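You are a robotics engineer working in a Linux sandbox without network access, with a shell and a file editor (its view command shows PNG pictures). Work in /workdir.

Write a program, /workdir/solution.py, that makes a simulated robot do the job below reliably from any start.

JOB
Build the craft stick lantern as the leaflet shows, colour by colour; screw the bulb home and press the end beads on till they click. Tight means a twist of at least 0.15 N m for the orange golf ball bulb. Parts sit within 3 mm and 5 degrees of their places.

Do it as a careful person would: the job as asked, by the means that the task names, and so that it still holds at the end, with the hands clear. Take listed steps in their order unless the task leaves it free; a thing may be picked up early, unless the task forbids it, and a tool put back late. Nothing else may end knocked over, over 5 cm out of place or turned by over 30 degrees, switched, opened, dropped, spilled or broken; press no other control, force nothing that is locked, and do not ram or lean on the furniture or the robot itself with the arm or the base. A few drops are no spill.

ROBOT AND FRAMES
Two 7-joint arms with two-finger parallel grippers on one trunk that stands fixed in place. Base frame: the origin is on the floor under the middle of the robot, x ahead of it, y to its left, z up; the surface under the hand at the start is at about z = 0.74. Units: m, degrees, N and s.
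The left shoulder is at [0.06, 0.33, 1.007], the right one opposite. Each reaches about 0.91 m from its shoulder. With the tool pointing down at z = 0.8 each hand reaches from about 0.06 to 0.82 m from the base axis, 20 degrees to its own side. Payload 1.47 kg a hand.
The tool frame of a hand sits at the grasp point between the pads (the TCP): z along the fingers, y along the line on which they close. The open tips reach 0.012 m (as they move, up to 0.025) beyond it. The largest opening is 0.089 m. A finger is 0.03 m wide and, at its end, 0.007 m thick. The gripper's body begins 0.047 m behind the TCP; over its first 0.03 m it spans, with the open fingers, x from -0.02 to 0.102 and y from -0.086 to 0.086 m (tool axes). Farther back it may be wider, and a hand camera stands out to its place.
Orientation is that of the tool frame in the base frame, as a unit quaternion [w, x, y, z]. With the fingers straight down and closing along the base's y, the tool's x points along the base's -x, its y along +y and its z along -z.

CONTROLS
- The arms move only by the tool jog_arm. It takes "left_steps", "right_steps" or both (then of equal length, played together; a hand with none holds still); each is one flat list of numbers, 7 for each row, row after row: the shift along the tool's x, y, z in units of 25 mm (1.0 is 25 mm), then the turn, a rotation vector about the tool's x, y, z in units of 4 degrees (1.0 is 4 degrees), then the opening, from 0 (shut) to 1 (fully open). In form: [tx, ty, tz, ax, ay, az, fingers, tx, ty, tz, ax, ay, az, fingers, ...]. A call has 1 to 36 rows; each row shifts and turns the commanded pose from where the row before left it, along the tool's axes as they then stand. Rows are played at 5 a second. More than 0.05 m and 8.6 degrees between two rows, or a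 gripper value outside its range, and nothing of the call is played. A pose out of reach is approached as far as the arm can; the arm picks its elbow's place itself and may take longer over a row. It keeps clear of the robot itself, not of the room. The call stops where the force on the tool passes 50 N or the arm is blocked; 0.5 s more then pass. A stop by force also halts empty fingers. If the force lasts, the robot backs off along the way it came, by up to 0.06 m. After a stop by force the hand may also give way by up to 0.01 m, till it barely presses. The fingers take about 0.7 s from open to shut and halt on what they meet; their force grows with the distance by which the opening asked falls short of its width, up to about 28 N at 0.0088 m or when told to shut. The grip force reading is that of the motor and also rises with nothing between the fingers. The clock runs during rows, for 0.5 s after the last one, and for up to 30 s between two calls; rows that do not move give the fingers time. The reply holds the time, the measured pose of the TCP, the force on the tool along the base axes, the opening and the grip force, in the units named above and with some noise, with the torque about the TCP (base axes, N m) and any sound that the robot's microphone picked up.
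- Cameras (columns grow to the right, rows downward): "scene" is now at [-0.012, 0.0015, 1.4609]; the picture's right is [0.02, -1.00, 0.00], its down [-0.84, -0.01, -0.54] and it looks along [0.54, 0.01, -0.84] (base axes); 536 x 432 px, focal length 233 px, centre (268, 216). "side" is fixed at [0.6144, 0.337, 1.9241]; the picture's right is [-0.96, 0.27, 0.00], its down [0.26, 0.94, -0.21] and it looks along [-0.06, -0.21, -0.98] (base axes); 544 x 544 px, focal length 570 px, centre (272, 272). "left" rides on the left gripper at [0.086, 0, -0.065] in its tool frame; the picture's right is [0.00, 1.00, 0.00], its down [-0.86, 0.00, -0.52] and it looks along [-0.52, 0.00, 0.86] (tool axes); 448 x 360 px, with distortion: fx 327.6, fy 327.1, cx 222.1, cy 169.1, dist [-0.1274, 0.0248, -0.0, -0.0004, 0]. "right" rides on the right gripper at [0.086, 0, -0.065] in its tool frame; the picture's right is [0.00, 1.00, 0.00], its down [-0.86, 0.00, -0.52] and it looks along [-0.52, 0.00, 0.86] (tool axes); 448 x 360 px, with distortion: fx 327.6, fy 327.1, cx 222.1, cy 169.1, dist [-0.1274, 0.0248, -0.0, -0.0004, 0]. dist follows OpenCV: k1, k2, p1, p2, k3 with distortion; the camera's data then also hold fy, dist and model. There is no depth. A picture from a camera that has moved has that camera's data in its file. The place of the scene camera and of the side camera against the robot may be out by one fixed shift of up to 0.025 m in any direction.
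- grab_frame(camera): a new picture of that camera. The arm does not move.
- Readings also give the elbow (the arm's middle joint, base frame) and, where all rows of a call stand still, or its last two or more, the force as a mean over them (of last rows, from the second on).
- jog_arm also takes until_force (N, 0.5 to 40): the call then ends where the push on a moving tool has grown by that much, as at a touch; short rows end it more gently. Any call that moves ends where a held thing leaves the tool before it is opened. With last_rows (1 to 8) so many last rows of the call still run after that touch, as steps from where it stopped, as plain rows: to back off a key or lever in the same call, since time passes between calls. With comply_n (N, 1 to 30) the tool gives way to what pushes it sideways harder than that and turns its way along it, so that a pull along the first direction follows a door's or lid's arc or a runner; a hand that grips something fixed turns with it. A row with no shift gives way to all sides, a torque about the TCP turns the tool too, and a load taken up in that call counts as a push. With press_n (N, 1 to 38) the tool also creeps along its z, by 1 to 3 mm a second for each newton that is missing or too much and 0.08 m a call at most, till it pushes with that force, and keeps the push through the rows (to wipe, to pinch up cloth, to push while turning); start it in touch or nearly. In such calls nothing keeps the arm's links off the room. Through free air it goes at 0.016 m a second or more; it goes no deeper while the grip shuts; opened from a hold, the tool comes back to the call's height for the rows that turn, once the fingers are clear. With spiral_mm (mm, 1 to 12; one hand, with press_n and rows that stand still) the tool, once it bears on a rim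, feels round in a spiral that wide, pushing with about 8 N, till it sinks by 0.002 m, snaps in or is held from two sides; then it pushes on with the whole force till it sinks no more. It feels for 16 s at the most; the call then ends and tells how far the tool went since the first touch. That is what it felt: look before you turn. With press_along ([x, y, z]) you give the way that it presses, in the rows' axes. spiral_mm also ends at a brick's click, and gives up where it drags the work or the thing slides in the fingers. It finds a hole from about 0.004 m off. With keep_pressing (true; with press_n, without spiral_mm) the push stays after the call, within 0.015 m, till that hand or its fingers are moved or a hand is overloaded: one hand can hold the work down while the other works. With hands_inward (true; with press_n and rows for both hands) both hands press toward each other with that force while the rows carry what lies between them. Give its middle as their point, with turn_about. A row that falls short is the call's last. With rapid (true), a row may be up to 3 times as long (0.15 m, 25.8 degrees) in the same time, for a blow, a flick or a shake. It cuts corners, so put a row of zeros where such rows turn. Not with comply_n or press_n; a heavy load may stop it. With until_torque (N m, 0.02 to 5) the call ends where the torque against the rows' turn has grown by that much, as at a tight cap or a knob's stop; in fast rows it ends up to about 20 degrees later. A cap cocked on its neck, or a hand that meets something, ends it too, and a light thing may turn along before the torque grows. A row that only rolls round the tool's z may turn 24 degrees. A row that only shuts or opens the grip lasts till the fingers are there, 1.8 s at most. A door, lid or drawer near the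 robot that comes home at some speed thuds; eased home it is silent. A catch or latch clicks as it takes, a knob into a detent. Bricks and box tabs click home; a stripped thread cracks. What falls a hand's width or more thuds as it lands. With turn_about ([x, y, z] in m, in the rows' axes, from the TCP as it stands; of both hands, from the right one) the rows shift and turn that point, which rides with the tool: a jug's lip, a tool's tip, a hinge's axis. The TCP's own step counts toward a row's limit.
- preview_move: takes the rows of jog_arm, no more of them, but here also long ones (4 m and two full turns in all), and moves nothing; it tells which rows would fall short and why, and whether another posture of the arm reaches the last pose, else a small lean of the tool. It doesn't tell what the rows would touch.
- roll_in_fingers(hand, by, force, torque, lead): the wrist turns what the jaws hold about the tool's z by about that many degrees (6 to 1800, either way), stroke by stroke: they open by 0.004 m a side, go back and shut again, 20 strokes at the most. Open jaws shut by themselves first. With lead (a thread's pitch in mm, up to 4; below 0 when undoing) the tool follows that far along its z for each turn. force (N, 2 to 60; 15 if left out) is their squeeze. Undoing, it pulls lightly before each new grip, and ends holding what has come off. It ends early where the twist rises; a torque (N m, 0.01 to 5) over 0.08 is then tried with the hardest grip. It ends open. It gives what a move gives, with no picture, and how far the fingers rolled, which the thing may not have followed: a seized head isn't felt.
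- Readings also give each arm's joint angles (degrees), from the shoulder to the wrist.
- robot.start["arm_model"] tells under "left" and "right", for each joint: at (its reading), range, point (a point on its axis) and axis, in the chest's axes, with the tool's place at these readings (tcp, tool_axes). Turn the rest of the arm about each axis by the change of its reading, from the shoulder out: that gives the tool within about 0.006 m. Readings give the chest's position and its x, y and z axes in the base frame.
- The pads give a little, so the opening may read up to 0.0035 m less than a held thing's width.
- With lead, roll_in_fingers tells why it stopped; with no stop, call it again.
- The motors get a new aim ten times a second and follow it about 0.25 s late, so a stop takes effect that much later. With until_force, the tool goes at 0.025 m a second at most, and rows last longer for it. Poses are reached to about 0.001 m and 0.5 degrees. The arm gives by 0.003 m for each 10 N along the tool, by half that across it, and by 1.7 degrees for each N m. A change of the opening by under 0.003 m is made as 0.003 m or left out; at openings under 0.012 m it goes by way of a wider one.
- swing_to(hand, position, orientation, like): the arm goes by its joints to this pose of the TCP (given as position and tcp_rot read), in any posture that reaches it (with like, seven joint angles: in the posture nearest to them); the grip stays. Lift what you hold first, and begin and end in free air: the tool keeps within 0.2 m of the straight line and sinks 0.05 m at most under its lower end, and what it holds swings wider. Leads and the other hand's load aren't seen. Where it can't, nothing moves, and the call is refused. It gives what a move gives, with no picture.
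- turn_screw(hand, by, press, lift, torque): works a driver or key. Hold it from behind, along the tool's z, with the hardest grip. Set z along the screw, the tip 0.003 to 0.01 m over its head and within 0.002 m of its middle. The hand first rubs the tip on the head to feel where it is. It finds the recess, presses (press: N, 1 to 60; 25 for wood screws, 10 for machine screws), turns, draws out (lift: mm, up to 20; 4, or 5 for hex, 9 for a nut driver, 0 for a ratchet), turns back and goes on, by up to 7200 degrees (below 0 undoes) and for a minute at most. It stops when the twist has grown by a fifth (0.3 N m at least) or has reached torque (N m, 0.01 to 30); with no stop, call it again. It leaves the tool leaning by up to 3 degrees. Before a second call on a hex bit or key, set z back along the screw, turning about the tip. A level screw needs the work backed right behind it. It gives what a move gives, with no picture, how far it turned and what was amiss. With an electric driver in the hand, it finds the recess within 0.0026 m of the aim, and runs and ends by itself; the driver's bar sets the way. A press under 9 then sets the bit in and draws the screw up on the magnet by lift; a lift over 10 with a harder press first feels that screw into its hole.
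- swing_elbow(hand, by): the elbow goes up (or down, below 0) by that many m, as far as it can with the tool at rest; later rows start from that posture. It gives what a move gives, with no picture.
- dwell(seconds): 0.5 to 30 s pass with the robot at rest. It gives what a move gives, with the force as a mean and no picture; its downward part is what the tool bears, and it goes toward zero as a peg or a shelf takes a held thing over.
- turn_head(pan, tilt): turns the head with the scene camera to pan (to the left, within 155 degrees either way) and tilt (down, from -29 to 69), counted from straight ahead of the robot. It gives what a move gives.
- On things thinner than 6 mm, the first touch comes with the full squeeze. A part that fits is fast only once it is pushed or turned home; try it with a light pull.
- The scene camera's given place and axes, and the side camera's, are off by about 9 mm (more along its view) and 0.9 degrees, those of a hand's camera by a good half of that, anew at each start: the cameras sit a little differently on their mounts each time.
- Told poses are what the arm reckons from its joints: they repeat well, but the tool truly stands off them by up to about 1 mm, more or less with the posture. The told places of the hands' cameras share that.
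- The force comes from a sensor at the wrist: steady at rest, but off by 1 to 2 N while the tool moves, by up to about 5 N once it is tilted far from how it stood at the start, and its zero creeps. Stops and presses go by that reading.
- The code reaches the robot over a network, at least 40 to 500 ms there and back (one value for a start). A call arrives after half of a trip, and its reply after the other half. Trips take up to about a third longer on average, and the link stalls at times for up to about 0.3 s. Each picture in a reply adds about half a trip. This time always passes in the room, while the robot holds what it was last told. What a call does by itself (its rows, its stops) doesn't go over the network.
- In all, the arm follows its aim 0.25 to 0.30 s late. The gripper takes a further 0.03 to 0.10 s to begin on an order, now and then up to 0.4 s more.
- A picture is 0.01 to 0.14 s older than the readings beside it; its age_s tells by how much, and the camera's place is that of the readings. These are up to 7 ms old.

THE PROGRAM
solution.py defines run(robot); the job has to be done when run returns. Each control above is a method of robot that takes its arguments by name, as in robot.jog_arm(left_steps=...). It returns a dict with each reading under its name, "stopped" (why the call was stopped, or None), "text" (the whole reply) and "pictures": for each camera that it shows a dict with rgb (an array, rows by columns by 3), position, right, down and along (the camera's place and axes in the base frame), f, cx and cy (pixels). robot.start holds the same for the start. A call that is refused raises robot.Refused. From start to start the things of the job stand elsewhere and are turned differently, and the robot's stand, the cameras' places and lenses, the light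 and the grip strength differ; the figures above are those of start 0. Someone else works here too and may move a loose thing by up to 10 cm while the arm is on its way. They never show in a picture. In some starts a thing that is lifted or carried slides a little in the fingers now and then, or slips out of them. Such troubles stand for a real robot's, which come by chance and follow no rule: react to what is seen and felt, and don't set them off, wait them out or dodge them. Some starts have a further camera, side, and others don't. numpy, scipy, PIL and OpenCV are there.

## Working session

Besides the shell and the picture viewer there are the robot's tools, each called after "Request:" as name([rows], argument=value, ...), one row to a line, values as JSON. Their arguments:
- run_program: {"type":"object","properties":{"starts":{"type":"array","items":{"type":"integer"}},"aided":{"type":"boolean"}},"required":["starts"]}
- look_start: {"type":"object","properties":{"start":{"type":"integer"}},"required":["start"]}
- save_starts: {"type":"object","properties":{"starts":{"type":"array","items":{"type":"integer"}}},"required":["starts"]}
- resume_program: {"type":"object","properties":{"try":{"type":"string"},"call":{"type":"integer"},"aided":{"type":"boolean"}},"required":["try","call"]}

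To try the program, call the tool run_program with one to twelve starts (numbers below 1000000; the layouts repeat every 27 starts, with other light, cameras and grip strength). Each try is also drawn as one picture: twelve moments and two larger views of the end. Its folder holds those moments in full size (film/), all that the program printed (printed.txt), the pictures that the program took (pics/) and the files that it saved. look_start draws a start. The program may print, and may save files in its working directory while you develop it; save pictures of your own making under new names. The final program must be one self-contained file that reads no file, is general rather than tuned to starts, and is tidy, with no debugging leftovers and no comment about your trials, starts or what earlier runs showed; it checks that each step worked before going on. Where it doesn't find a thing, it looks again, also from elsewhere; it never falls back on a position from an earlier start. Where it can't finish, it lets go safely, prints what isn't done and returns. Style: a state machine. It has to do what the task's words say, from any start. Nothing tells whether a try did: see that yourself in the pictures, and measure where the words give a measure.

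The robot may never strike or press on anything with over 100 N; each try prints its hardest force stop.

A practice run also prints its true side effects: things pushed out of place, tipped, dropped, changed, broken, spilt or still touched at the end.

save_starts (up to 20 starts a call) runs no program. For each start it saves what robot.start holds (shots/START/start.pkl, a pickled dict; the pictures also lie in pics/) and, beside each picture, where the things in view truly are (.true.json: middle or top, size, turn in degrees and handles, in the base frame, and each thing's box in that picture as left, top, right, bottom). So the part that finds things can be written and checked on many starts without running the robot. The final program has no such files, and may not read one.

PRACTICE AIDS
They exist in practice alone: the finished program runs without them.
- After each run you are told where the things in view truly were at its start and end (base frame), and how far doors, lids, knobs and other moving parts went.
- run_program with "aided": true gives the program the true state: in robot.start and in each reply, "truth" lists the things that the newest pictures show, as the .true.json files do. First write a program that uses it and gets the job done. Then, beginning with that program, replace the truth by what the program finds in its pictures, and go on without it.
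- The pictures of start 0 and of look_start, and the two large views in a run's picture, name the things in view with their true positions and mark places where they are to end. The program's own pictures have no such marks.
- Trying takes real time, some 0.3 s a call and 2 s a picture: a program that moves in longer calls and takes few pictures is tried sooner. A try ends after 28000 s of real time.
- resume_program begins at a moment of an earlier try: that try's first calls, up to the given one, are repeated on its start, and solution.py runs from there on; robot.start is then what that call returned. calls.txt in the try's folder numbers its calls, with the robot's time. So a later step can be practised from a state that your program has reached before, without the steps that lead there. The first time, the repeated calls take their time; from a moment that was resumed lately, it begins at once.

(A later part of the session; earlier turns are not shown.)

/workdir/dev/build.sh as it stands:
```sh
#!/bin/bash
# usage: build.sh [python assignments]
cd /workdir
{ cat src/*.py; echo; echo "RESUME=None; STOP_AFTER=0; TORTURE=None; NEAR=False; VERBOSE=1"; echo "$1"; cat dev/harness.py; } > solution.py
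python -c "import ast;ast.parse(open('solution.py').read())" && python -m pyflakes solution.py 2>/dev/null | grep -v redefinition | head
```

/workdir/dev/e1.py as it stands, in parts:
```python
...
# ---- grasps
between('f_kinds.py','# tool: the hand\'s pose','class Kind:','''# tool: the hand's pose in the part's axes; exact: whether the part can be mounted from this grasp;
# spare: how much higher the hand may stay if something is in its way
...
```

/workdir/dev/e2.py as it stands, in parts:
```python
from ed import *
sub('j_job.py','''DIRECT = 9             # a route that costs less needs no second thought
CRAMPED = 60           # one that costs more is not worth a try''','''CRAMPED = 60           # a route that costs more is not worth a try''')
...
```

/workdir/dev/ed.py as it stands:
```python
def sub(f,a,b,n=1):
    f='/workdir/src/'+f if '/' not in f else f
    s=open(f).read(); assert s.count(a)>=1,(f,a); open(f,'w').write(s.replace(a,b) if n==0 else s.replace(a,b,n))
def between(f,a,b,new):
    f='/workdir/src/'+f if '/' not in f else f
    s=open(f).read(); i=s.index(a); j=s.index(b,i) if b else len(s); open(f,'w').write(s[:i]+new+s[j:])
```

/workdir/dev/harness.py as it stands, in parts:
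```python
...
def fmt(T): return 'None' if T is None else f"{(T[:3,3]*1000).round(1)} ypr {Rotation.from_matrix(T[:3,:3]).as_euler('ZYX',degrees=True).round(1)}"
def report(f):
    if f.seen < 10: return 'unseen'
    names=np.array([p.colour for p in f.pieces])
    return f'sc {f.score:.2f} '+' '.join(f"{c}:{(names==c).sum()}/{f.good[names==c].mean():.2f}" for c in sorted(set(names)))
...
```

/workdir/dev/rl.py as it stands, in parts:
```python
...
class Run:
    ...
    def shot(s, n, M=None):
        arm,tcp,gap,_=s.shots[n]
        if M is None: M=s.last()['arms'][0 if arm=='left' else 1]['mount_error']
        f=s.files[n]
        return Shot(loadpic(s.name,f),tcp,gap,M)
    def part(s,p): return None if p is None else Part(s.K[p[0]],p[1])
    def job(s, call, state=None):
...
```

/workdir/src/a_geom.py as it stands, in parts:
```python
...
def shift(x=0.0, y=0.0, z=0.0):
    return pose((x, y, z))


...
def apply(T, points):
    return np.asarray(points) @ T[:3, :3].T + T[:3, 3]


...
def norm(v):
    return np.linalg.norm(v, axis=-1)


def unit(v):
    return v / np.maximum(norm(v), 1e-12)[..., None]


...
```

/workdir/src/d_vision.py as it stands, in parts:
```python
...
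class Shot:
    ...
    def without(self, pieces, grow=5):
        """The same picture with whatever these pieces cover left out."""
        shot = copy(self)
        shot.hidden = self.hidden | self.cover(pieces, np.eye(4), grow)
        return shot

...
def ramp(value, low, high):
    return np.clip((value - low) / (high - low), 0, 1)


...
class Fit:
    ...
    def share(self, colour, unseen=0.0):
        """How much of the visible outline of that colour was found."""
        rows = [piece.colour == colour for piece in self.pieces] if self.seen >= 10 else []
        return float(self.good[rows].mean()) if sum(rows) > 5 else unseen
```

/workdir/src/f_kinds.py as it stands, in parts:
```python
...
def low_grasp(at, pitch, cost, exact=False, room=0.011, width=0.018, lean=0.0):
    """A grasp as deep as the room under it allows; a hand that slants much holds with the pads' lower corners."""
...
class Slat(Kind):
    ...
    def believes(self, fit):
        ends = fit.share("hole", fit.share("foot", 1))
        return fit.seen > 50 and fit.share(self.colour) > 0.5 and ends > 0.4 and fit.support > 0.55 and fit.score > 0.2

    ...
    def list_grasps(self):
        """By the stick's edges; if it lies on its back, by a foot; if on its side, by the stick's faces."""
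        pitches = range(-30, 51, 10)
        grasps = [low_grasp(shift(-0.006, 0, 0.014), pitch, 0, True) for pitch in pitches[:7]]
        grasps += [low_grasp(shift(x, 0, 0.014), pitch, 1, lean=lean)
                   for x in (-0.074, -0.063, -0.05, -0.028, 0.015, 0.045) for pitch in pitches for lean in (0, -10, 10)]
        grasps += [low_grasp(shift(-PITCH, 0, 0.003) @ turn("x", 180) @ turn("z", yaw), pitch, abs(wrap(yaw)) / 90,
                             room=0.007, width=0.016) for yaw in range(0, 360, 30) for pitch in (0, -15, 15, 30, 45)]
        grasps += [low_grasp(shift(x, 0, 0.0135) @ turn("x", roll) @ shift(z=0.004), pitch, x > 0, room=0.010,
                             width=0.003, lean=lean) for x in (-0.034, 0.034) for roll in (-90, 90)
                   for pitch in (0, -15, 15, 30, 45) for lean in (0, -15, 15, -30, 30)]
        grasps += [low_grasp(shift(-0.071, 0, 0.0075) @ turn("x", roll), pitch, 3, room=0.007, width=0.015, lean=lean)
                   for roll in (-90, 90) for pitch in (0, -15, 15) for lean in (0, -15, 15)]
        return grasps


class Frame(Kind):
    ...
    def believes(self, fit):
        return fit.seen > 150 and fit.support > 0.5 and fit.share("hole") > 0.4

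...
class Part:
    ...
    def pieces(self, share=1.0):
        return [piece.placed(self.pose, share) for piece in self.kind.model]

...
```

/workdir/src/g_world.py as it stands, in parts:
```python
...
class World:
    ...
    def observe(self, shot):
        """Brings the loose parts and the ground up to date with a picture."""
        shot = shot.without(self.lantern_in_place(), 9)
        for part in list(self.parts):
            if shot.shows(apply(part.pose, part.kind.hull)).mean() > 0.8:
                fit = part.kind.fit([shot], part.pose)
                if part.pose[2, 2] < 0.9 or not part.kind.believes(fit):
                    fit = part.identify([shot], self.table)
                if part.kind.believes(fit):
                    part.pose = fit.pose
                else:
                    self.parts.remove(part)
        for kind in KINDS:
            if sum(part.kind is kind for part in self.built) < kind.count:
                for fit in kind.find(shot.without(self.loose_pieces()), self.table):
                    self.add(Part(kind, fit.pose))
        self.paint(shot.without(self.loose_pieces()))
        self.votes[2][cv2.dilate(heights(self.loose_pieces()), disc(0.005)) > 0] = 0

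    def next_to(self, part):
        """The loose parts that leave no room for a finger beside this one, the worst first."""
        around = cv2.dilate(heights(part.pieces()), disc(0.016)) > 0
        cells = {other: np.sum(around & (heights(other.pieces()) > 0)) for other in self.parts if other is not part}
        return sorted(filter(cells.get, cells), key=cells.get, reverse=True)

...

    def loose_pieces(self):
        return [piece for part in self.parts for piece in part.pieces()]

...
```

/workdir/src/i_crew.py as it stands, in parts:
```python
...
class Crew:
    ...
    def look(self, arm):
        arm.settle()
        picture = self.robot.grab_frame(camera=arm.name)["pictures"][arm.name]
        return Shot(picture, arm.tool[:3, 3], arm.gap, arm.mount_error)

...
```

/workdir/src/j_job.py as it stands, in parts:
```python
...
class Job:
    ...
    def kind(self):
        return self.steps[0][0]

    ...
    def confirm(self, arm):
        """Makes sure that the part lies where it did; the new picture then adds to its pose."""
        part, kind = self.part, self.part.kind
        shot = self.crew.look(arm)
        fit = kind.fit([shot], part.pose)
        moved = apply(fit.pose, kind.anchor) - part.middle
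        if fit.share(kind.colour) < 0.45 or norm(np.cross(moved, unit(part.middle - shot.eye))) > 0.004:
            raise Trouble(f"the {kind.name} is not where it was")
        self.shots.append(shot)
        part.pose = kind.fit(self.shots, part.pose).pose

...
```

View /workdir/dev/v.png

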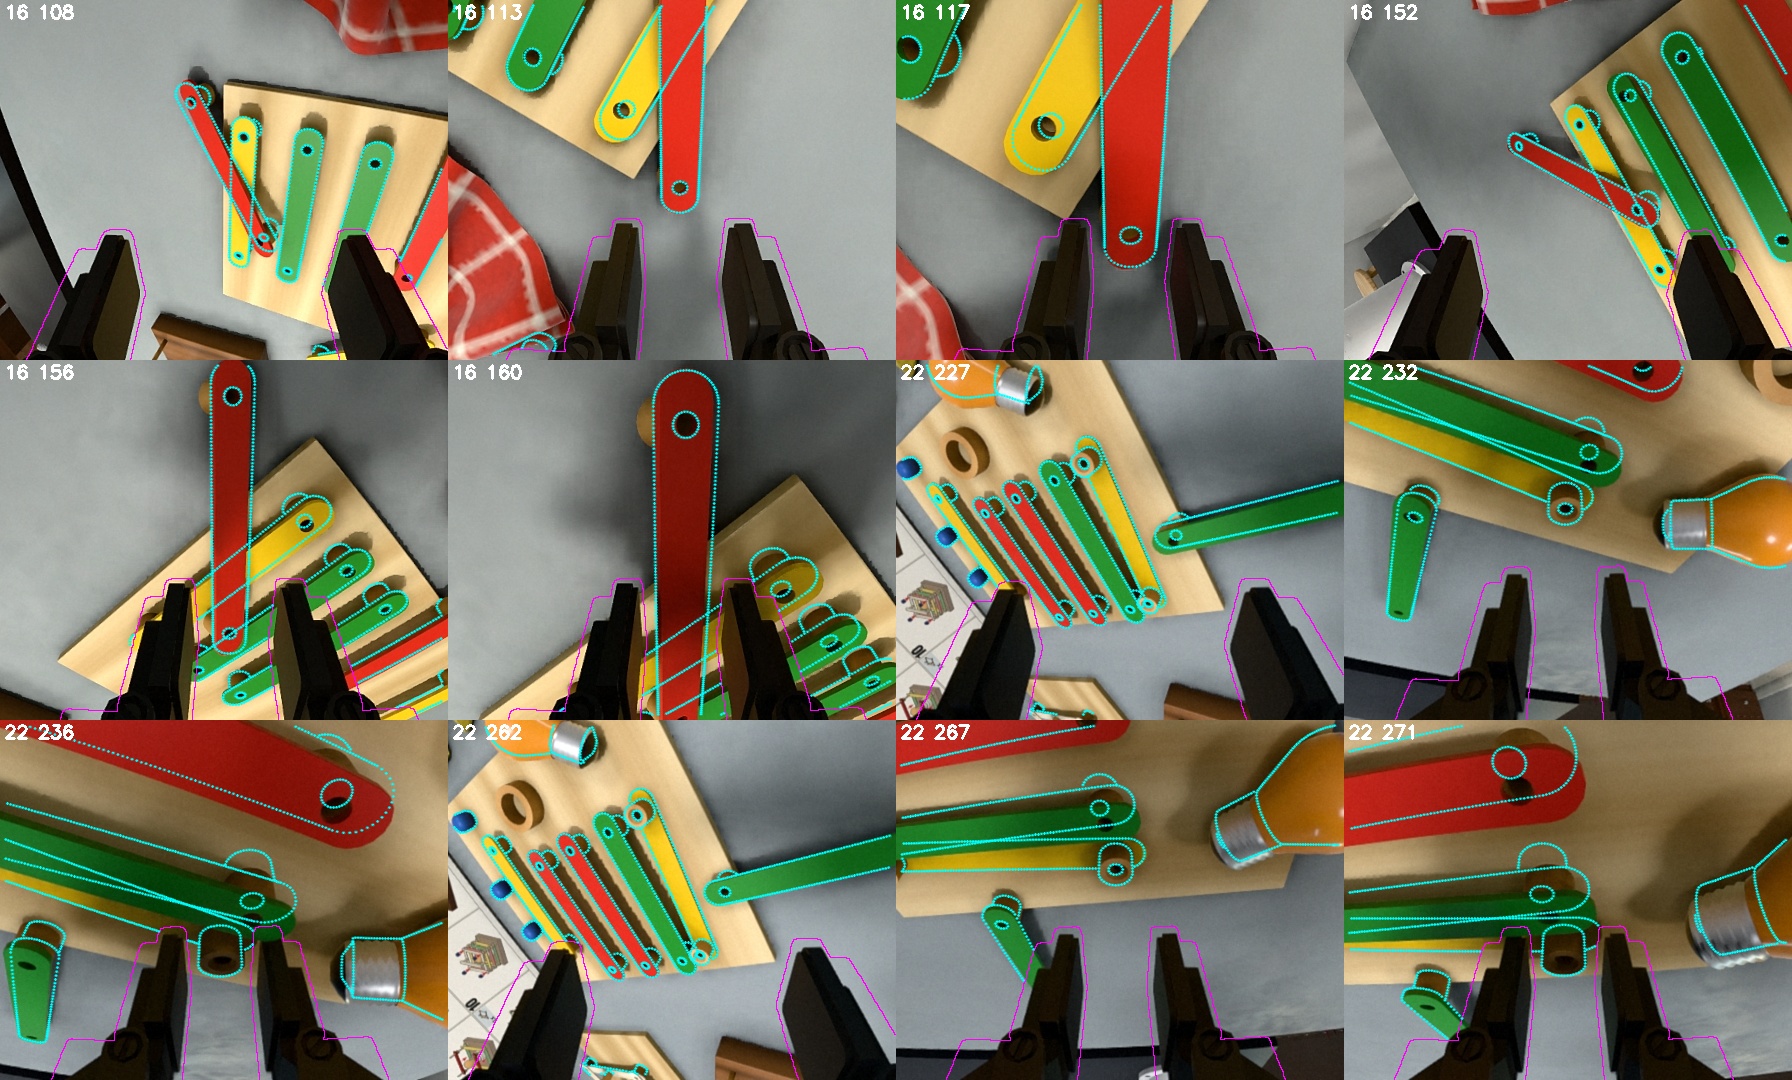

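```bash
cd /workdir/dev; python - <<'E'
from ed import *
sub('f_kinds.py','''        grasps += [low_grasp(shift(x, 0, 0.014), pitch, 1, lean=lean)
                   for x in (-0.074, -0.063, -0.05, -0.028, 0.015, 0.045) for pitch in pitches for lean in (0, -10, 10)]''',
'''        grasps += [low_grasp(shift(x, 0, 0.014), pitch, 1 + 8 * ramp(-x, 0.055, 0.072), lean=lean) for pitch in pitches
                   for x in (-0.072, -0.061, -0.05, -0.028, 0.015, 0.045) for lean in (0, -10, 10)]''')
sub('j_job.py','''        shot = self.crew.look(arm)
        fit = kind.fit([shot], part.pose)
        moved = apply(fit.pose, kind.anchor) - part.middle
        if fit.share(kind.colour) < 0.45 or norm(''','''        shot = self.crew.look(arm).without(self.world.loose_pieces(but=part))
        fit = kind.fit([shot], part.pose)
        moved = apply(fit.pose, kind.anchor) - part.middle
        if max(fit.share(kind.colour, 1), fit.support) < 0.4 or norm(''')
sub('g_world.py','''    def loose_pieces(self):
        return [piece for part in self.parts for piece in part.pieces()]''','''    def loose_pieces(self, but=None):
        return [piece for part in self.parts if part is not but for piece in part.pieces()]''')
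sub('j_job.py','''        part.pose = fit.pose
        return self.clear_away if''','''        part.pose = fit.pose
        for other in world.next_to(part):
            fit = other.kind.fit(self.shots, other.pose)
            other.pose = fit.pose if other.kind.believes(fit) else other.pose
        return self.clear_away if''')
E
cat > t49.py <<'E'
from rl import *
for name,call,shots in (('023_start22',227,(232,236)),('023_start22',262,(267,271)),('023_start16',152,(156,160))):
    r=Run(name); j=r.job(call,'pick'); p=j.part; print(fmt(p.pose))
    for n in shots:
        sh=r.shot(n).without(j.world.loose_pieces(but=p)); f=p.kind.fit([sh],p.pose); moved=apply(f.pose,p.kind.anchor)-p.middle
        print(name,n,report(f),round(f.support,2),norm(np.cross(moved,unit(p.middle-sh.eye))).round(4),fmt(f.pose))
E
python t49.py
```

```text
[ 532.  -236.   764.3] ypr [ 82.73  -0.01 179.99]
023_start22 232 foot:41/0.63/+0.11 hole:12/1.00/+0.00 yellow:140/0.73/+0.01 0.73 0.0014 [ 530.8 -237.2  763. ] ypr [  82.85    0.15 -180.  ]
023_start22 236 foot:53/0.47/-0.17 yellow:101/0.68/+0.02 0.61 0.0013 [ 530.8 -237.2  763.8] ypr [  82.07   -0.56 -179.99]
[ 531.9 -236.2  764.1] ypr [ 82.75  -0.02 180.  ]
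023_start22 267 foot:50/0.86/+0.10 hole:13/1.00/+0.01 yellow:122/0.68/+0.12 0.75 0.0008 [ 532.3 -237.2  764.7] ypr [  83.7     0.92 -179.98]
023_start22 271 foot:56/0.68/+0.21 yellow:71/0.75/-0.03 0.72 0.0011 [ 534.5 -237.1  764.8] ypr [  84.03    1.02 -179.99]
[490.7 387.1 752.8] ypr [135.55   9.87  -0.25]
023_start16 156 hole:24/0.67/+0.16 red:149/0.55/+0.04 0.57 0.001 [491.6 386.5 750.6] ypr [135.72  12.83   0.04]
023_start16 160 hole:34/0.15/-0.30 red:195/0.87/-0.05 0.76 0.0052 [491.8 385.9 743.7] ypr [135.58   9.74   0.01]
```

```bash
cd /workdir; dev/build.sh
```

```text
(no output)
```

Request:
run_program(starts=[37,40,41,42,43,44,45,46,47,48,49,51])

```text
start 37: the program ran to its end; ended at 1425 s after 795 calls; force stops 0; side effects: none; picture: runs/024_start37/film.png
truly, at the start (base frame, m): lantern base middle [0.534, 0.007, 0.813], turned 13.0 degrees; green slat middle [0.599, 0.345, 0.756], turned -96.0 degrees; green slat middle [0.352, -0.258, 0.748], turned 11.0 degrees; yellow slat middle [0.513, 0.354, 0.756], turned -96.0 degrees; yellow slat middle [0.728, 0.332, 0.756], turned -96.0 degrees; red slat middle [0.642, -0.24, 0.756], turned -90.0 degrees; red slat middle [0.557, 0.2, 0.752], turned 28.0 degrees; green slat middle [0.555, -0.24, 0.756], turned -90.0 degrees; green slat middle [0.556, 0.35, 0.756], turned -96.0 degrees; yellow slat middle [0.742, 0.199, 0.752], turned 154.0 degrees; yellow slat middle [0.685, -0.24, 0.756], turned -90.0 degrees; red slat middle [0.685, 0.337, 0.756], turned -96.0 degrees; red slat middle [0.598, -0.24, 0.756], turned -90.0 degrees; handle frame middle [0.765, 0.04, 0.773], turned 68.0 degrees; orange golf ball bulb middle [0.63, -0.35, 0.785], turned 90.0 degrees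; blue end bead middle [0.728, -0.185, 0.757], turned 90.0 degrees
truly, at the end (base frame, m): lantern base middle [0.534, 0.007, 0.813], turned 13.0 degrees; green slat middle [0.521, 0.065, 0.775], turned -168.0 degrees; green slat middle [0.547, -0.052, 0.775], turned 13.0 degrees; yellow slat middle [0.547, -0.052, 0.836], turned -167.0 degrees; yellow slat middle [0.592, 0.02, 0.791], turned -77.0 degrees; red slat middle [0.475, -0.006, 0.851], turned -78.0 degrees; red slat middle [0.52, 0.065, 0.806], turned 13.0 degrees; green slat middle [0.593, 0.02, 0.821], turned 102.0 degrees; green slat middle [0.476, -0.007, 0.821], turned -77.0 degrees; yellow slat middle [0.475, -0.006, 0.791], turned 103.0 degrees; yellow slat middle [0.52, 0.065, 0.836], turned -168.0 degrees; red slat middle [0.547, -0.052, 0.806], turned -167.0 degrees; red slat middle [0.593, 0.02, 0.851], turned 102.0 degrees; handle frame middle [0.534, 0.006, 0.883], turned 13.0 degrees; orange golf ball bulb middle [0.534, 0.007, 0.833], turned 90.0 degrees; blue end bead middle [0.605, -0.039, 0.884], turned 72.0 degrees
The lantern is built.
calls 795 time 1424.9 built 18

start 40: the program ran to its end; ended at 1539 s after 841 calls; force stops 0; side effects: none; picture: runs/024_start40/film.png
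truly, at the start (base frame, m): lantern base middle [0.498, 0.098, 0.813], turned 27.0 degrees; green slat middle [0.602, 0.463, 0.756], turned -87.0 degrees; green slat middle [0.504, -0.189, 0.756], turned 76.0 degrees; yellow slat middle [0.516, 0.458, 0.756], turned -87.0 degrees; yellow slat middle [0.747, 0.419, 0.756], turned 106.0 degrees; red slat middle [0.642, -0.14, 0.756], turned -90.0 degrees; red slat middle [0.645, 0.465, 0.756], turned -87.0 degrees; green slat middle [0.555, -0.14, 0.756], turned -90.0 degrees; green slat middle [0.559, 0.46, 0.756], turned -87.0 degrees; yellow slat middle [0.495, 0.308, 0.748], turned -31.0 degrees; yellow slat middle [0.685, -0.14, 0.756], turned -90.0 degrees; red slat middle [0.688, 0.468, 0.756], turned -87.0 degrees; red slat middle [0.598, -0.14, 0.756], turned -90.0 degrees; handle frame middle [0.787, 0.198, 0.769], turned -67.0 degrees; orange golf ball bulb middle [0.582, -0.272, 0.767], turned 55.0 degrees; blue end bead middle [0.728, -0.085, 0.757], turned 90.0 degrees
truly, at the end (base frame, m): lantern base middle [0.496, 0.096, 0.813], turned 26.0 degrees; green slat middle [0.442, 0.071, 0.821], turned 116.0 degrees; green slat middle [0.522, 0.043, 0.775], turned 26.0 degrees; yellow slat middle [0.442, 0.07, 0.791], turned -64.0 degrees; yellow slat middle [0.549, 0.122, 0.791], turned -64.0 degrees; red slat middle [0.442, 0.071, 0.851], turned -64.0 degrees; red slat middle [0.55, 0.122, 0.851], turned -64.0 degrees; green slat middle [0.469, 0.15, 0.775], turned 26.0 degrees; green slat middle [0.55, 0.123, 0.821], turned -64.0 degrees; yellow slat middle [0.47, 0.15, 0.836], turned 26.0 degrees; yellow slat middle [0.522, 0.043, 0.836], turned -154.0 degrees; red slat middle [0.47, 0.15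, 0.806], turned -154.0 degrees; red slat middle [0.522, 0.043, 0.806], turned 26.0 degrees; handle frame middle [0.496, 0.096, 0.883], turned 26.0 degrees; orange golf ball bulb middle [0.496, 0.096, 0.833], turned 149.0 degrees; blue end bead middle [0.524, 0.176, 0.884], turned 100.0 degrees
mount: jog_arm was refused: the controller broke the call off; the robot may have moved
The lantern is built.
calls 841 time 1538.6 built 18

start 41: the program ran to its end; ended at 1746 s after 896 calls; force stops 0; side effects: none; picture: runs/024_start41/film.png
truly, at the start (base frame, m): lantern base middle [0.554, 0.166, 0.813], turned -116.0 degrees; green slat middle [0.657, 0.456, 0.756], turned -97.0 degrees; green slat middle [0.507, -0.127, 0.752], turned -46.0 degrees; yellow slat middle [0.571, 0.466, 0.756], turned -97.0 degrees; yellow slat middle [0.776, 0.313, 0.752], turned 86.0 degrees; red slat middle [0.687, -0.132, 0.756], turned -87.0 degrees; red slat middle [0.7, 0.451, 0.756], turned -97.0 degrees; green slat middle [0.6, -0.136, 0.756], turned -87.0 degrees; green slat middle [0.614, 0.461, 0.756], turned -97.0 degrees; yellow slat middle [0.665, 0.335, 0.756], turned -7.0 degrees; yellow slat middle [0.73, -0.13, 0.756], turned -87.0 degrees; red slat middle [0.743, 0.446, 0.756], turned -97.0 degrees; red slat middle [0.643, -0.134, 0.756], turned -87.0 degrees; handle frame middle [0.904, 0.186, 0.769], turned 9.0 degrees; orange golf ball bulb middle [0.68, -0.242, 0.785], turned 93.0 degrees; blue end bead middle [0.77, -0.073, 0.757], turned 93.0 degrees
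truly, at the end (base frame, m): lantern base middle [0.553, 0.167, 0.813], turned -118.0 degrees; green slat middle [0.581, 0.22, 0.775], turned -29.0 degrees; green slat middle [0.524, 0.114, 0.775], turned -28.0 degrees; yellow slat middle [0.5, 0.195, 0.791], turned 62.0 degrees; yellow slat middle [0.582, 0.22, 0.836], turned 152.0 degrees; red slat middle [0.5, 0.195, 0.851], turned -118.0 degrees; red slat middle [0.524, 0.114, 0.806], turned -28.0 degrees; green slat middle [0.605, 0.138, 0.821], turned 62.0 degrees; green slat middle [0.501, 0.195, 0.821], turned -118.0 degrees; yellow slat middle [0.606, 0.139, 0.791], turned 62.0 degrees; yellow slat middle [0.525, 0.114, 0.836], turned 152.0 degrees; red slat middle [0.582, 0.219, 0.806], turned -28.0 degrees; red slat middle [0.606, 0.138, 0.851], turned -118.0 degrees; handle frame middle [0.554, 0.166, 0.883], turned -28.0 degrees; orange golf ball bulb middle [0.553, 0.167, 0.833], turned 132.0 degrees; blue end bead middle [0.529, 0.248, 0.884], turned 110.0 degrees
[132] find_lantern green slat
[509] find_lantern red slat
[517] find_lantern red slat
[525] find_lantern red slat
[603] set_down handle frame
[776] find_lantern bead
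[839] set_down bead
The lantern is built.
calls 896 time 1746.1 built 18

start 42: the program ran to its end; ended at 1644 s after 888 calls; force stops 0; side effects: none; picture: runs/024_start42/film.png
truly, at the start (base frame, m): lantern base middle [0.553, -0.048, 0.813], turned -41.0 degrees; green slat middle [0.626, 0.252, 0.756], turned -88.0 degrees; green slat middle [0.559, -0.359, 0.756], turned -94.0 degrees; yellow slat middle [0.513, 0.258, 0.752], turned -102.0 degrees; yellow slat middle [0.756, 0.257, 0.756], turned -88.0 degrees; red slat middle [0.642, -0.34, 0.756], turned -90.0 degrees; red slat middle [0.67, 0.254, 0.756], turned -88.0 degrees; green slat middle [0.396, -0.31, 0.748], turned 54.0 degrees; green slat middle [0.583, 0.251, 0.756], turned -88.0 degrees; yellow slat middle [0.745, 0.122, 0.752], turned 3.0 degrees; yellow slat middle [0.685, -0.34, 0.756], turned -90.0 degrees; red slat middle [0.713, 0.255, 0.756], turned -88.0 degrees; red slat middle [0.599, -0.34, 0.756], turned -90.0 degrees; handle frame middle [0.801, -0.021, 0.769], turned -133.0 degrees; orange golf ball bulb middle [0.63, -0.45, 0.785], turned 90.0 degrees; blue end bead middle [0.76, -0.251, 0.749], turned -75.0 degrees
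truly, at the end (base frame, m): lantern base middle [0.553, -0.049, 0.813], turned -42.0 degrees; green slat middle [0.598, -0.089, 0.775], turned -132.0 degrees; green slat middle [0.513, -0.093, 0.821], turned -42.0 degrees; yellow slat middle [0.594, -0.004, 0.791], turned -42.0 degrees; yellow slat middle [0.597, -0.09, 0.836], turned 48.0 degrees; red slat middle [0.513, -0.093, 0.851], turned 138.0 degrees; red slat middle [0.597, -0.089, 0.806], turned -132.0 degrees; green slat middle [0.509, -0.009, 0.775], turned -132.0 degrees; green slat middle [0.593, -0.004, 0.821], turned -42.0 degrees; yellow slat middle [0.512, -0.094, 0.791], turned -42.0 degrees; yellow slat middle [0.509, -0.009, 0.836], turned -132.0 degrees; red slat middle [0.509, -0.009, 0.806], turned -132.0 degrees; red slat middle [0.594, -0.005, 0.851], turned 138.0 degrees; handle frame middle [0.554, -0.049, 0.883], turned -132.0 degrees; orange golf ball bulb middle [0.553, -0.049, 0.833], turned 82.0 degrees; blue end bead middle [0.638, -0.045, 0.884], turned -13.0 degrees
mount: the right arm did not get through: stopped (right hand): the held thing left the tool; the commanded pose is now the measured one
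[624] search bead
[774] find_lantern bead
[782] find_lantern bead
[790] find_lantern bead
[798] find_lantern bead
inspect: no hand can get there
inspect: no hand can get there
inspect: no hand can get there
inspect: no hand can get there
inspect: no hand can get there
inspect: no hand can get there
inspect: no hand can get there
inspect: no hand can get there
inspect: no hand can get there
inspect: no hand can get there
inspect: no hand can get there
inspect: no hand can get there
inspect: no hand can get there
inspect: no hand can get there
inspect: no hand can get there
inspect: no hand can get there
inspect: no hand can get there
inspect: no hand can get there
inspect: no hand can get there
inspect: no hand can get there
inspect: no hand can get there
inspect: no hand can get there
inspect: no hand can get there
inspect: no hand can get there
inspect: no hand can get there
Not done: 1 x bead.
calls 888 time 1644.3 built 17

start 43: the program did not end by itself; ended at 484 s after 272 calls; force stops 0; side effects: lantern slat5 is still touched; picture: runs/024_start43/film.png
truly, at the start (base frame, m): lantern base middle [0.483, 0.03, 0.813], turned 11.0 degrees; green slat middle [0.598, 0.355, 0.756], turned -90.0 degrees; green slat middle [0.401, -0.265, 0.748], turned 73.0 degrees; yellow slat middle [0.512, 0.355, 0.756], turned -90.0 degrees; yellow slat middle [0.728, 0.355, 0.756], turned -90.0 degrees; red slat middle [0.651, -0.203, 0.756], turned -91.0 degrees; red slat middle [0.642, 0.355, 0.756], turned -90.0 degrees; green slat middle [0.542, -0.223, 0.756], turned 81.0 degrees; green slat middle [0.555, 0.355, 0.756], turned -90.0 degrees; yellow slat middle [0.647, 0.197, 0.752], turned 52.0 degrees; yellow slat middle [0.694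, -0.203, 0.756], turned -91.0 degrees; red slat middle [0.685, 0.355, 0.756], turned -90.0 degrees; red slat middle [0.608, -0.202, 0.756], turned -91.0 degrees; handle frame middle [0.819, 0.111, 0.769], turned 36.0 degrees; orange golf ball bulb middle [0.602, -0.332, 0.767], turned 97.0 degrees; blue end bead middle [0.738, -0.149, 0.757], turned 89.0 degrees
truly, at the end (base frame, m): lantern base middle [0.483, 0.029, 0.813], turned 11.0 degrees; green slat middle [0.598, 0.355, 0.756], turned -90.0 degrees; green slat middle [0.494, -0.03, 0.776], turned -169.0 degrees; yellow slat middle [0.424, 0.017, 0.791], turned -79.0 degrees; yellow slat middle [0.542, 0.041, 0.791], turned -79.0 degrees; red slat middle [0.651, -0.203, 0.756], turned -91.0 degrees; red slat middle [0.641, 0.355, 0.806], turned -90.0 degrees; green slat middle [0.471, 0.088, 0.776], turned 11.0 degrees; green slat middle [0.555, 0.355, 0.756], turned -90.0 degrees; yellow slat middle [0.647, 0.196, 0.752], turned 52.0 degrees; yellow slat middle [0.694, -0.203, 0.756], turned -91.0 degrees; red slat middle [0.685, 0.355, 0.756], turned -90.0 degrees; red slat middle [0.608, -0.202, 0.756], turned -91.0 degrees; handle frame middle [0.819, 0.111, 0.769], turned 36.0 degrees; orange golf ball bulb middle [0.483, 0.029, 0.833], turned 55.0 degrees; blue end bead middle [0.738, -0.149, 0.757], turned 89.0 degrees

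start 44: the program ran to its end; ended at 1484 s after 859 calls; force stops 0; side effects: none; picture: runs/024_start44/film.png
truly, at the start (base frame, m): lantern base middle [0.504, 0.106, 0.813], turned 0.0 degrees; green slat middle [0.585, 0.425, 0.756], turned -94.0 degrees; green slat middle [0.406, -0.143, 0.748], turned 1.0 degrees; yellow slat middle [0.499, 0.432, 0.756], turned -94.0 degrees; yellow slat middle [0.715, 0.415, 0.756], turned -94.0 degrees; red slat middle [0.649, -0.185, 0.756], turned -90.0 degrees; red slat middle [0.629, 0.422, 0.756], turned -94.0 degrees; green slat middle [0.553, -0.256, 0.756], turned -96.0 degrees; green slat middle [0.542, 0.428, 0.756], turned -94.0 degrees; yellow slat middle [0.588, 0.286, 0.756], turned -24.0 degrees; yellow slat middle [0.692, -0.185, 0.756], turned -90.0 degrees; red slat middle [0.672, 0.418, 0.756], turned -94.0 degrees; red slat middle [0.606, -0.185, 0.756], turned -90.0 degrees; handle frame middle [0.704, 0.076, 0.773], turned -171.0 degrees; orange golf ball bulb middle [0.637, -0.295, 0.785], turned 90.0 degrees; blue end bead middle [0.736, -0.107, 0.757], turned -148.0 degrees
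truly, at the end (base frame, m): lantern base middle [0.504, 0.106, 0.813], turned 0.0 degrees; green slat middle [0.444, 0.106, 0.821], turned -90.0 degrees; green slat middle [0.504, 0.166, 0.775], turned 0.0 degrees; yellow slat middle [0.505, 0.046, 0.836], turned 0.0 degrees; yellow slat middle [0.444, 0.106, 0.791], turned 90.0 degrees; red slat middle [0.445, 0.106, 0.851], turned 90.0 degrees; red slat middle [0.564, 0.106, 0.851], turned -90.0 degrees; green slat middle [0.505, 0.045, 0.775], turned 0.0 degrees; green slat middle [0.564, 0.107, 0.821], turned -90.0 degrees; yellow slat middle [0.564, 0.106, 0.791], turned -90.0 degrees; yellow slat middle [0.504, 0.166, 0.836], turned 0.0 degrees; red slat middle [0.504, 0.165, 0.806], turned 0.0 degrees; red slat middle [0.505, 0.046, 0.806], turned -180.0 degrees; handle frame middle [0.505, 0.106, 0.883], turned -180.0 degrees; orange golf ball bulb middle [0.504, 0.106, 0.833], turned -150.0 degrees; blue end bead middle [0.564, 0.166, 0.884], turned -122.0 degrees
pick: the left hand did not get through: stopped in row 5 (left hand): the held thing left the tool; the commanded pose is now the measured one
[759] find_lantern bead
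[827] find_lantern bead
The lantern is built.
calls 859 time 1484.2 built 18

start 45: the program ran to its end; ended at 1379 s after 810 calls; force stops 0; side effects: none; picture: runs/024_start45/film.png
truly, at the start (base frame, m): lantern base middle [0.529, -0.051, 0.813], turned 53.0 degrees; green slat middle [0.586, 0.31, 0.756], turned -81.0 degrees; green slat middle [0.51, -0.294, 0.756], turned -88.0 degrees; yellow slat middle [0.5, 0.296, 0.756], turned -81.0 degrees; yellow slat middle [0.748, 0.225, 0.752], turned -63.0 degrees; red slat middle [0.64, -0.289, 0.756], turned -88.0 degrees; red slat middle [0.628, 0.317, 0.756], turned -81.0 degrees; green slat middle [0.553, -0.293, 0.756], turned -88.0 degrees; green slat middle [0.543, 0.303, 0.756], turned -81.0 degrees; yellow slat middle [0.563, 0.168, 0.752], turned 37.0 degrees; yellow slat middle [0.683, -0.288, 0.756], turned -88.0 degrees; red slat middle [0.671, 0.324, 0.756], turned -81.0 degrees; red slat middle [0.596, -0.291, 0.756], turned -88.0 degrees; handle frame middle [0.846, 0.023, 0.769], turned 110.0 degrees; orange golf ball bulb middle [0.597, -0.465, 0.759], turned -94.0 degrees; blue end bead middle [0.734, -0.235, 0.757], turned 133.0 degrees
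truly, at the end (base frame, m): lantern base middle [0.529, -0.05, 0.813], turned 49.0 degrees; green slat middle [0.49, -0.095, 0.821], turned -41.0 degrees; green slat middle [0.575, -0.09, 0.775], turned -131.0 degrees; yellow slat middle [0.484, -0.011, 0.836], turned 49.0 degrees; yellow slat middle [0.575, -0.09, 0.836], turned -131.0 degrees; red slat middle [0.483, -0.011, 0.806], turned -131.0 degrees; red slat middle [0.49, -0.095, 0.851], turned 139.0 degrees; green slat middle [0.484, -0.012, 0.775], turned 50.0 degrees; green slat middle [0.568, -0.005, 0.821], turned -41.0 degrees; yellow slat middle [0.568, -0.005, 0.791], turned 139.0 degrees; yellow slat middle [0.49, -0.096, 0.791], turned 139.0 degrees; red slat middle [0.569, -0.005, 0.851], turned -41.0 degrees; red slat middle [0.575, -0.09, 0.806], turned -131.0 degrees; handle frame middle [0.53, -0.05, 0.883], turned 49.0 degrees; orange golf ball bulb middle [0.529, -0.05, 0.833], turned -39.0 degrees; blue end bead middle [0.445, -0.057, 0.884], turned 107.0 degrees
[133] find_lantern green slat
The lantern is built.
calls 810 time 1379.2 built 18

start 46: the simulator could not run this start; take another

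start 47: the program did not end by itself; ended at 556 s after 319 calls; force stops 0; side effects: none; picture: runs/024_start47/film.png
truly, at the start (base frame, m): lantern base middle [0.529, 0.124, 0.813], turned 67.0 degrees; green slat middle [0.596, 0.475, 0.756], turned -95.0 degrees; green slat middle [0.512, -0.14, 0.756], turned -90.0 degrees; yellow slat middle [0.51, 0.483, 0.756], turned -95.0 degrees; yellow slat middle [0.725, 0.463, 0.756], turned -95.0 degrees; red slat middle [0.679, -0.303, 0.748], turned 0.0 degrees; red slat middle [0.639, 0.471, 0.756], turned -95.0 degrees; green slat middle [0.555, -0.14, 0.756], turned -90.0 degrees; green slat middle [0.553, 0.479, 0.756], turned -95.0 degrees; yellow slat middle [0.682, 0.338, 0.756], turned -2.0 degrees; yellow slat middle [0.685, -0.14, 0.756], turned -90.0 degrees; red slat middle [0.682, 0.467, 0.756], turned -95.0 degrees; red slat middle [0.598, -0.14, 0.756], turned -90.0 degrees; handle frame middle [0.853, 0.189, 0.769], turned 101.0 degrees; orange golf ball bulb middle [0.63, -0.25, 0.785], turned 90.0 degrees; blue end bead middle [0.745, -0.104, 0.757], turned 166.0 degrees
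truly, at the end (base frame, m): lantern base middle [0.529, 0.124, 0.813], turned 67.0 degrees; green slat middle [0.596, 0.475, 0.756], turned -95.0 degrees; green slat middle [0.552, 0.179, 0.776], turned -23.0 degrees; yellow slat middle [0.51, 0.483, 0.756], turned -95.0 degrees; yellow slat middle [0.725, 0.463, 0.756], turned -95.0 degrees; red slat middle [0.679, -0.303, 0.748], turned 0.0 degrees; red slat middle [0.639, 0.471, 0.756], turned -95.0 degrees; green slat middle [0.505, 0.069, 0.776], turned -23.0 degrees; green slat middle [0.553, 0.479, 0.756], turned -95.0 degrees; yellow slat middle [0.584, 0.1, 0.791], turned -113.0 degrees; yellow slat middle [0.474, 0.148, 0.791], turned -113.0 degrees; red slat middle [0.552, 0.179, 0.806], turned -23.0 degrees; red slat middle [0.505, 0.069, 0.806], turned 157.0 degrees; handle frame middle [0.853, 0.189, 0.769], turned 101.0 degrees; orange golf ball bulb middle [0.529, 0.124, 0.833], turned 73.0 degrees; blue end bead middle [0.745, -0.104, 0.757], turned 166.0 degrees

start 48: the simulator could not run this start; take another

start 49: the program ran to its end; ended at 1420 s after 859 calls; force stops 0; side effects: none; picture: runs/024_start49/film.png
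truly, at the start (base frame, m): lantern base middle [0.549, 0.056, 0.813], turned 153.0 degrees; green slat middle [0.6, 0.35, 0.756], turned -98.0 degrees; green slat middle [0.434, -0.222, 0.752], turned -3.0 degrees; yellow slat middle [0.515, 0.362, 0.756], turned -98.0 degrees; yellow slat middle [0.729, 0.333, 0.756], turned -98.0 degrees; red slat middle [0.639, -0.236, 0.756], turned -91.0 degrees; red slat middle [0.643, 0.345, 0.756], turned -98.0 degrees; green slat middle [0.553, -0.234, 0.756], turned -91.0 degrees; green slat middle [0.557, 0.356, 0.756], turned -98.0 degrees; yellow slat middle [0.606, 0.228, 0.756], turned -8.0 degrees; yellow slat middle [0.683, -0.237, 0.756], turned -91.0 degrees; red slat middle [0.686, 0.339, 0.756], turned -98.0 degrees; red slat middle [0.596, -0.235, 0.756], turned -91.0 degrees; handle frame middle [0.805, 0.083, 0.769], turned 3.0 degrees; orange golf ball bulb middle [0.552, -0.37, 0.767], turned -179.0 degrees; blue end bead middle [0.739, -0.156, 0.757], turned -167.0 degrees
truly, at the end (base frame, m): lantern base middle [0.549, 0.056, 0.813], turned 153.0 degrees; green slat middle [0.522, 0.002, 0.775], turned -27.0 degrees; green slat middle [0.576, 0.109, 0.775], turned -26.0 degrees; yellow slat middle [0.496, 0.082, 0.791], turned -117.0 degrees; yellow slat middle [0.577, 0.109, 0.836], turned -27.0 degrees; red slat middle [0.496, 0.082, 0.851], turned 63.0 degrees; red slat middle [0.576, 0.109, 0.806], turned -27.0 degrees; green slat middle [0.495, 0.083, 0.821], turned -117.0 degrees; green slat middle [0.603, 0.029, 0.821], turned -116.0 degrees; yellow slat middle [0.603, 0.029, 0.791], turned -117.0 degrees; yellow slat middle [0.523, 0.002, 0.836], turned 153.0 degrees; red slat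 middle [0.522, 0.002, 0.806], turned -26.0 degrees; red slat middle [0.603, 0.028, 0.851], turned -117.0 degrees; handle frame middle [0.55, 0.056, 0.883], turned 153.0 degrees; orange golf ball bulb middle [0.549, 0.056, 0.833], turned 112.0 degrees; blue end bead middle [0.63, 0.082, 0.884], turned -42.0 degrees
[583] set_down handle frame
[826] find_lantern bead
The lantern is built.
calls 859 time 1420.3 built 18

start 51: the program did not end by itself; ended at 657 s after 405 calls; force stops 0; side effects: none; picture: runs/024_start51/film.png
truly, at the start (base frame, m): lantern base middle [0.571, -0.031, 0.813], turned -81.0 degrees; green slat middle [0.598, 0.326, 0.756], turned -89.0 degrees; green slat middle [0.527, -0.279, 0.756], turned -92.0 degrees; yellow slat middle [0.511, 0.325, 0.756], turned -89.0 degrees; yellow slat middle [0.727, 0.327, 0.756], turned -89.0 degrees; red slat middle [0.656, -0.283, 0.756], turned -92.0 degrees; red slat middle [0.641, 0.326, 0.756], turned -89.0 degrees; green slat middle [0.467, -0.256, 0.748], turned 91.0 degrees; green slat middle [0.555, 0.326, 0.756], turned -89.0 degrees; yellow slat middle [0.59, 0.167, 0.752], turned -46.0 degrees; yellow slat middle [0.694, -0.345, 0.756], turned -95.0 degrees; red slat middle [0.684, 0.327, 0.756], turned -89.0 degrees; red slat middle [0.577, -0.212, 0.752], turned 97.0 degrees; handle frame middle [0.854, 0.033, 0.769], turned -71.0 degrees; orange golf ball bulb middle [0.64, -0.393, 0.785], turned 88.0 degrees; blue end bead middle [0.624, -0.212, 0.757], turned 22.0 degrees
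truly, at the end (base frame, m): lantern base middle [0.57, -0.031, 0.813], turned -81.0 degrees; green slat middle [0.511, -0.04, 0.821], turned 99.0 degrees; green slat middle [0.561, 0.029, 0.776], turned 9.0 degrees; yellow slat middle [0.511, -0.04, 0.791], turned 99.0 degrees; yellow slat middle [0.727, 0.327, 0.756], turned -89.0 degrees; red slat middle [0.561, 0.029, 0.806], turned 10.0 degrees; red slat middle [0.58, -0.09, 0.806], turned 9.0 degrees; green slat middle [0.58, -0.09, 0.776], turned -171.0 degrees; green slat middle [0.629, -0.02, 0.821], turned 99.0 degrees; yellow slat middle [0.63, -0.021, 0.791], turned -81.0 degrees; yellow slat middle [0.694, -0.345, 0.756], turned -95.0 degrees; red slat middle [0.684, 0.327, 0.756], turned -89.0 degrees; red slat middle [0.577, -0.212, 0.752], turned 97.0 degrees; handle frame middle [0.854, 0.033, 0.769], turned -71.0 degrees; orange golf ball bulb middle [0.57, -0.031, 0.833], turned 146.0 degrees; blue end bead middle [0.624, -0.212, 0.757], turned 22.0 degrees
```

```bash
cd /workdir; for s in 43 47 51 46 48; do echo "--- $s"; ls -la runs/024_start$s 2>&1 | awk '{print $5,$8,$9}' | tr '\n' ';'; echo; tail -n 4 runs/024_start$s/trace.txt 2>/dev/null | cut -c1-200; tail -n 3 runs/024_start$s/printed.txt 2>/dev/null; tail -n 2 runs/024_start$s/calls.txt 2>/dev/null | cut -c1-200; done; grep -B6 -A12 'broke the call' runs/024_start40/trace.txt | cut -c1-190 | head -40; free -m; df -h /workdir /tmp | cat; du -sh runs
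```

```text
--- 43
  ;4096 09:45 .;4096 09:29 ..;5537 1970 calls.txt;4096 09:45 film;1213304 1970 film.png;4096 09:44 pics;0 09:29 printed.txt;116016 09:29 solution.py;42751 09:42 trace.txt;
  held [ 6.4  0.3 27.8] ypr [  -0.3    0.4 -179.7] world [640.6 354.6 798.5] ypr [-89.6   0.1   0.3] rel [ 286.7 -220.    58.2] ypr [168.8   0.1   0.3]
== route red slat call 272 t 483.3 tries 0
  choice 0.5 [464.1  87.7 851.5] ypr [ 11.2   0.3 179.6]
== mount red slat call 272 t 483.3 tries 0
271 483.3 s jog_arm
272 483.5 s grab_frame
--- 47
  ;4096 09:49 .;4096 09:29 ..;6520 1970 calls.txt;4096 09:49 film;1228926 1970 film.png;4096 09:47 pics;0 09:28 printed.txt;116016 09:28 solution.py;50818 09:47 trace.txt;
  pickplan [0.593 0.474 0.759] 1.0 left True [-0.   -0.01 -1.  ]
  pickplan [0.552 0.481 0.76 ] 0.8 left True [ 0.    0.01 -1.  ]
== inspect green slat call 318 t 553.3 tries 0
319 jog_a left_=1 t=556.1 l p[0.5462, 0.1835, 0.9434] z[-0.01 -0.01 -1.  ] F[-0.9, 0.7, -0.2] T[-0.11, -0.14, 0.01] g 0.07 J[ 16   9   0 110   1  62  -7]
318 553.5 s grab_frame
319 556.1 s jog_arm
--- 51
  ;4096 09:53 .;4096 09:29 ..;8312 1970 calls.txt;4096 09:53 film;1202197 1970 film.png;12288 09:53 pics;0 09:28 printed.txt;116016 09:28 solution.py;64662 09:53 trace.txt;
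401 jog_a left_=1 t=649.3 l p[0.5085, -0.0345, 0.941] z[-0.01  0.   -1.  ] F[0.1, 0.1, -0.1] T[-0.02, 0.02, -0.01] g 0.0698 J[ 36  22   4  92  -2  66 -40]
402 jog_a left_=1 t=650.8 l p[0.509, -0.0337, 0.9699] z[-0.01  0.01 -1.  ] F[-0.1, 0.2, -0.4] T[-0.04, 0.0, 0.0] g 0.0698 J[ 36  21   4  89  -2  71 -41]
403 swing  t=653.6 l p[0.6239, -0.3093, 0.8949] z[ 0.54 -0.45 -0.72] F[0.4, 0.0, 0.2] T[0.06, 0.12, -0.05] g 0.0698 J[52 63 -6 52 -8 22 -7]
404 jog_a left_=1 t=656.2 l p[0.6227, -0.3106, 0.8949] z[ 0.54 -0.45 -0.72] F[0.3, 0.2, 0.0] T[0.01, 0.09, -0.05] g 0.0698 J[52 63 -6 52 -8 22 -7]
404 656.2 s jog_arm
405 657.0 s grab_frame
--- 46
  ;4096 09:28 .;4096 09:29 ..;24576 10:03 .link;12288 09:57 pics;170 09:37 printed.txt;116016 09:28 solution.py;70751 09:57 trace.txt;
447 jog_a left_=1 t=768.9 l p[0.6317, 0.0419, 0.9391] z[ 0.    0.01 -1.  ] F[0.0, 0.3, -0.1] T[-0.05, 0.0, -0.01] g 0.018 J[ 26  36   2  71  -2  73 -56]
448 grab_ camer=left
  held [ 6.6 -0.1 30.1] ypr [  0.1  -0.4 179.4] world [632.7  35.8 908.9] ypr [-83.8   1.2  -0.2] rel [ -0.4   0.3 168.7] ypr [-90.2   1.2  -0.2]
  base [632.6  35.4 740.5] ypr [ 6.5  0.  -0. ] sc 0.47 china:19/1.00 foot:44/0.82 green:361/0.94 orange:29/1.00 post:229/0.98 red:231/0.93 yellow:48/0.62
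pick: the right hand did not get through: stopped in row 5 (right hand): the held thing left the tool; the commanded pose is now the measured one
[136] search green slat
--- 48
  ;4096 09:28 .;4096 09:29 ..;28672 09:57 .link;12288 09:57 pics;30 09:37 printed.txt;116016 09:28 solution.py;74318 09:57 trace.txt;
  held [ 3.7  0.  31.3] ypr [  -0.1   -8.9 -179.2] world [ 684.4 -340.9  797.6] ypr [-90.   -0.9   0.6] rel [-291.7  198.6   57.3] ypr [116.7  -0.9   0.6]
== route yellow slat call 460 t 762.6 tries 0
  choice 0.0 [562.1 -67.  858.6] ypr [ 63.4  -8.9 179.2]
== mount yellow slat call 460 t 762.6 tries 0
[133] find_lantern green slat
  base [497.2  97.1 739.7] ypr [116.1   0.   -0. ] sc 0.42 brown:144/1.00 china:31/1.00 foot:50/0.78 green:262/0.76 orange:26/1.00 post:98/0.95 red:632/0.82 yellow:293/0.94
579 jog_a left_=3 t=1069.3 l p[0.4973, 0.0988, 0.9505] z[ 0.07 -0.16 -0.98] F[-0.2, 0.9, -0.6] T[-0.13, -0.04, -0.01] g 0.018 J[ 23   0   2 122   9  50 -43]
580 jog_a left_=10 until=7 t=1072.0 l p[0.4972, 0.0987, 0.9411] z[ 0.07 -0.16 -0.98] F[-0.2, 0.5, -0.2] T[-0.07, -0.04, -0.01] g 0.018 J[ 23   1   2 123   9  49 -44] STOP stopped in row 9 (l
581 jog_a left_=1 t=1073.1 l p[0.4972, 0.0987, 0.9413] z[ 0.07 -0.16 -0.98] F[-0.3, 0.4, -0.2] T[-0.06, -0.04, -0.01] g 0.018 J[ 23   1   2 123   9  49 -44]
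582 grab_ camer=left
  held [-9.6  0.  61.1] ypr [   0.3  -10.4 -179.6] world [497.4  97.  879.5] ypr [-63.9   0.    0. ] rel [ -0.3  -0.2 139.8] ypr [-180.    0.    0.]
583 jog_arm REFUSED the controller broke the call off; the robot may have moved
!! mount jog_arm was refused: the controller broke the call off; the robot may have moved
== recover handle frame call 583 t 1073.1 tries 1
584 jog_a left_=5 t=1096.5 l p[0.4959, 0.0997, 0.9639] z[ 0.07 -0.17 -0.98] F[-0.5, 0.1, -0.2] T[-0.02, -0.08, 0.0] g 0.018 J[ 22  -1   3 121   9  52 -45]
585 jog_a left_=1 t=1097.7 l p[0.496, 0.0994, 0.9634] z[ 0.07 -0.17 -0.98] F[-0.4, 0.2, -0.3] T[-0.03, -0.06, 0.0] g 0.018 J[ 22  -1   3 121   9  52 -45]
586 grab_ camer=left
  held [-9.6  0.1 60.7] ypr [   0.4  -10.6 -179.6] world [496.1  97.3 902. ] ypr [-64.9  -0.2  -0.2] rel [  0.5   0.8 162.3] ypr [179.   -0.2  -0.2]
== route handle frame call 586 t 1097.7 tries 1
  choice 1.0 [497.6  94.4 920.5] ypr [116.5 -10.6 179.5]
== mount handle frame call 586 t 1097.7 tries 1
587 jog_a left_=1 t=1102.5 l p[0.4958, 0.0994, 0.9938] z[ 0.07 -0.17 -0.98] F[0.2, 0.3, -0.8] T[-0.06, 0.01, -0.03] g 0.018 J[ 22  -2   3 117   9  57 -44]
588 swing  t=1105.5 l p[0.4952, 0.0942, 0.9807] z[-0.02 -0.02 -1.  ] F[-0.2, 0.2, -0.2] T[-0.02, -0.04, 0.0] g 0.018 J[ 23   5   5 109   1  67  53]
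589 swing  t=1108.5 l p[0.4975, 0.095, 0.9706] z[-0.08  0.17 -0.98] F[-0.3, 0.2, -0.6] T[-0.03, -0.06, -0.01] g 0.018 J[ 28  12   3 100  -7  77 150]
590 jog_a left_=1 t=1109.7 l p[0.4975, 0.0952, 0.9707] z[-0.08  0.17 -0.98] F[-0.1, 0.2, -0.5] T[-0.02, -0.03, 0.0] g 0.018 J[ 28  12   3 100  -7  77 150]
               total        used        free      shared  buff/cache   available
Mem:            3984         368        3588          13         258        3616
Swap:              0           0           0
Filesystem      Size  Used Avail Use% Mounted on
/dev/vda        252G  5.1G   77G   7% /
/dev/vda        252G  5.1G   77G   7% /
3.5G	runs
```

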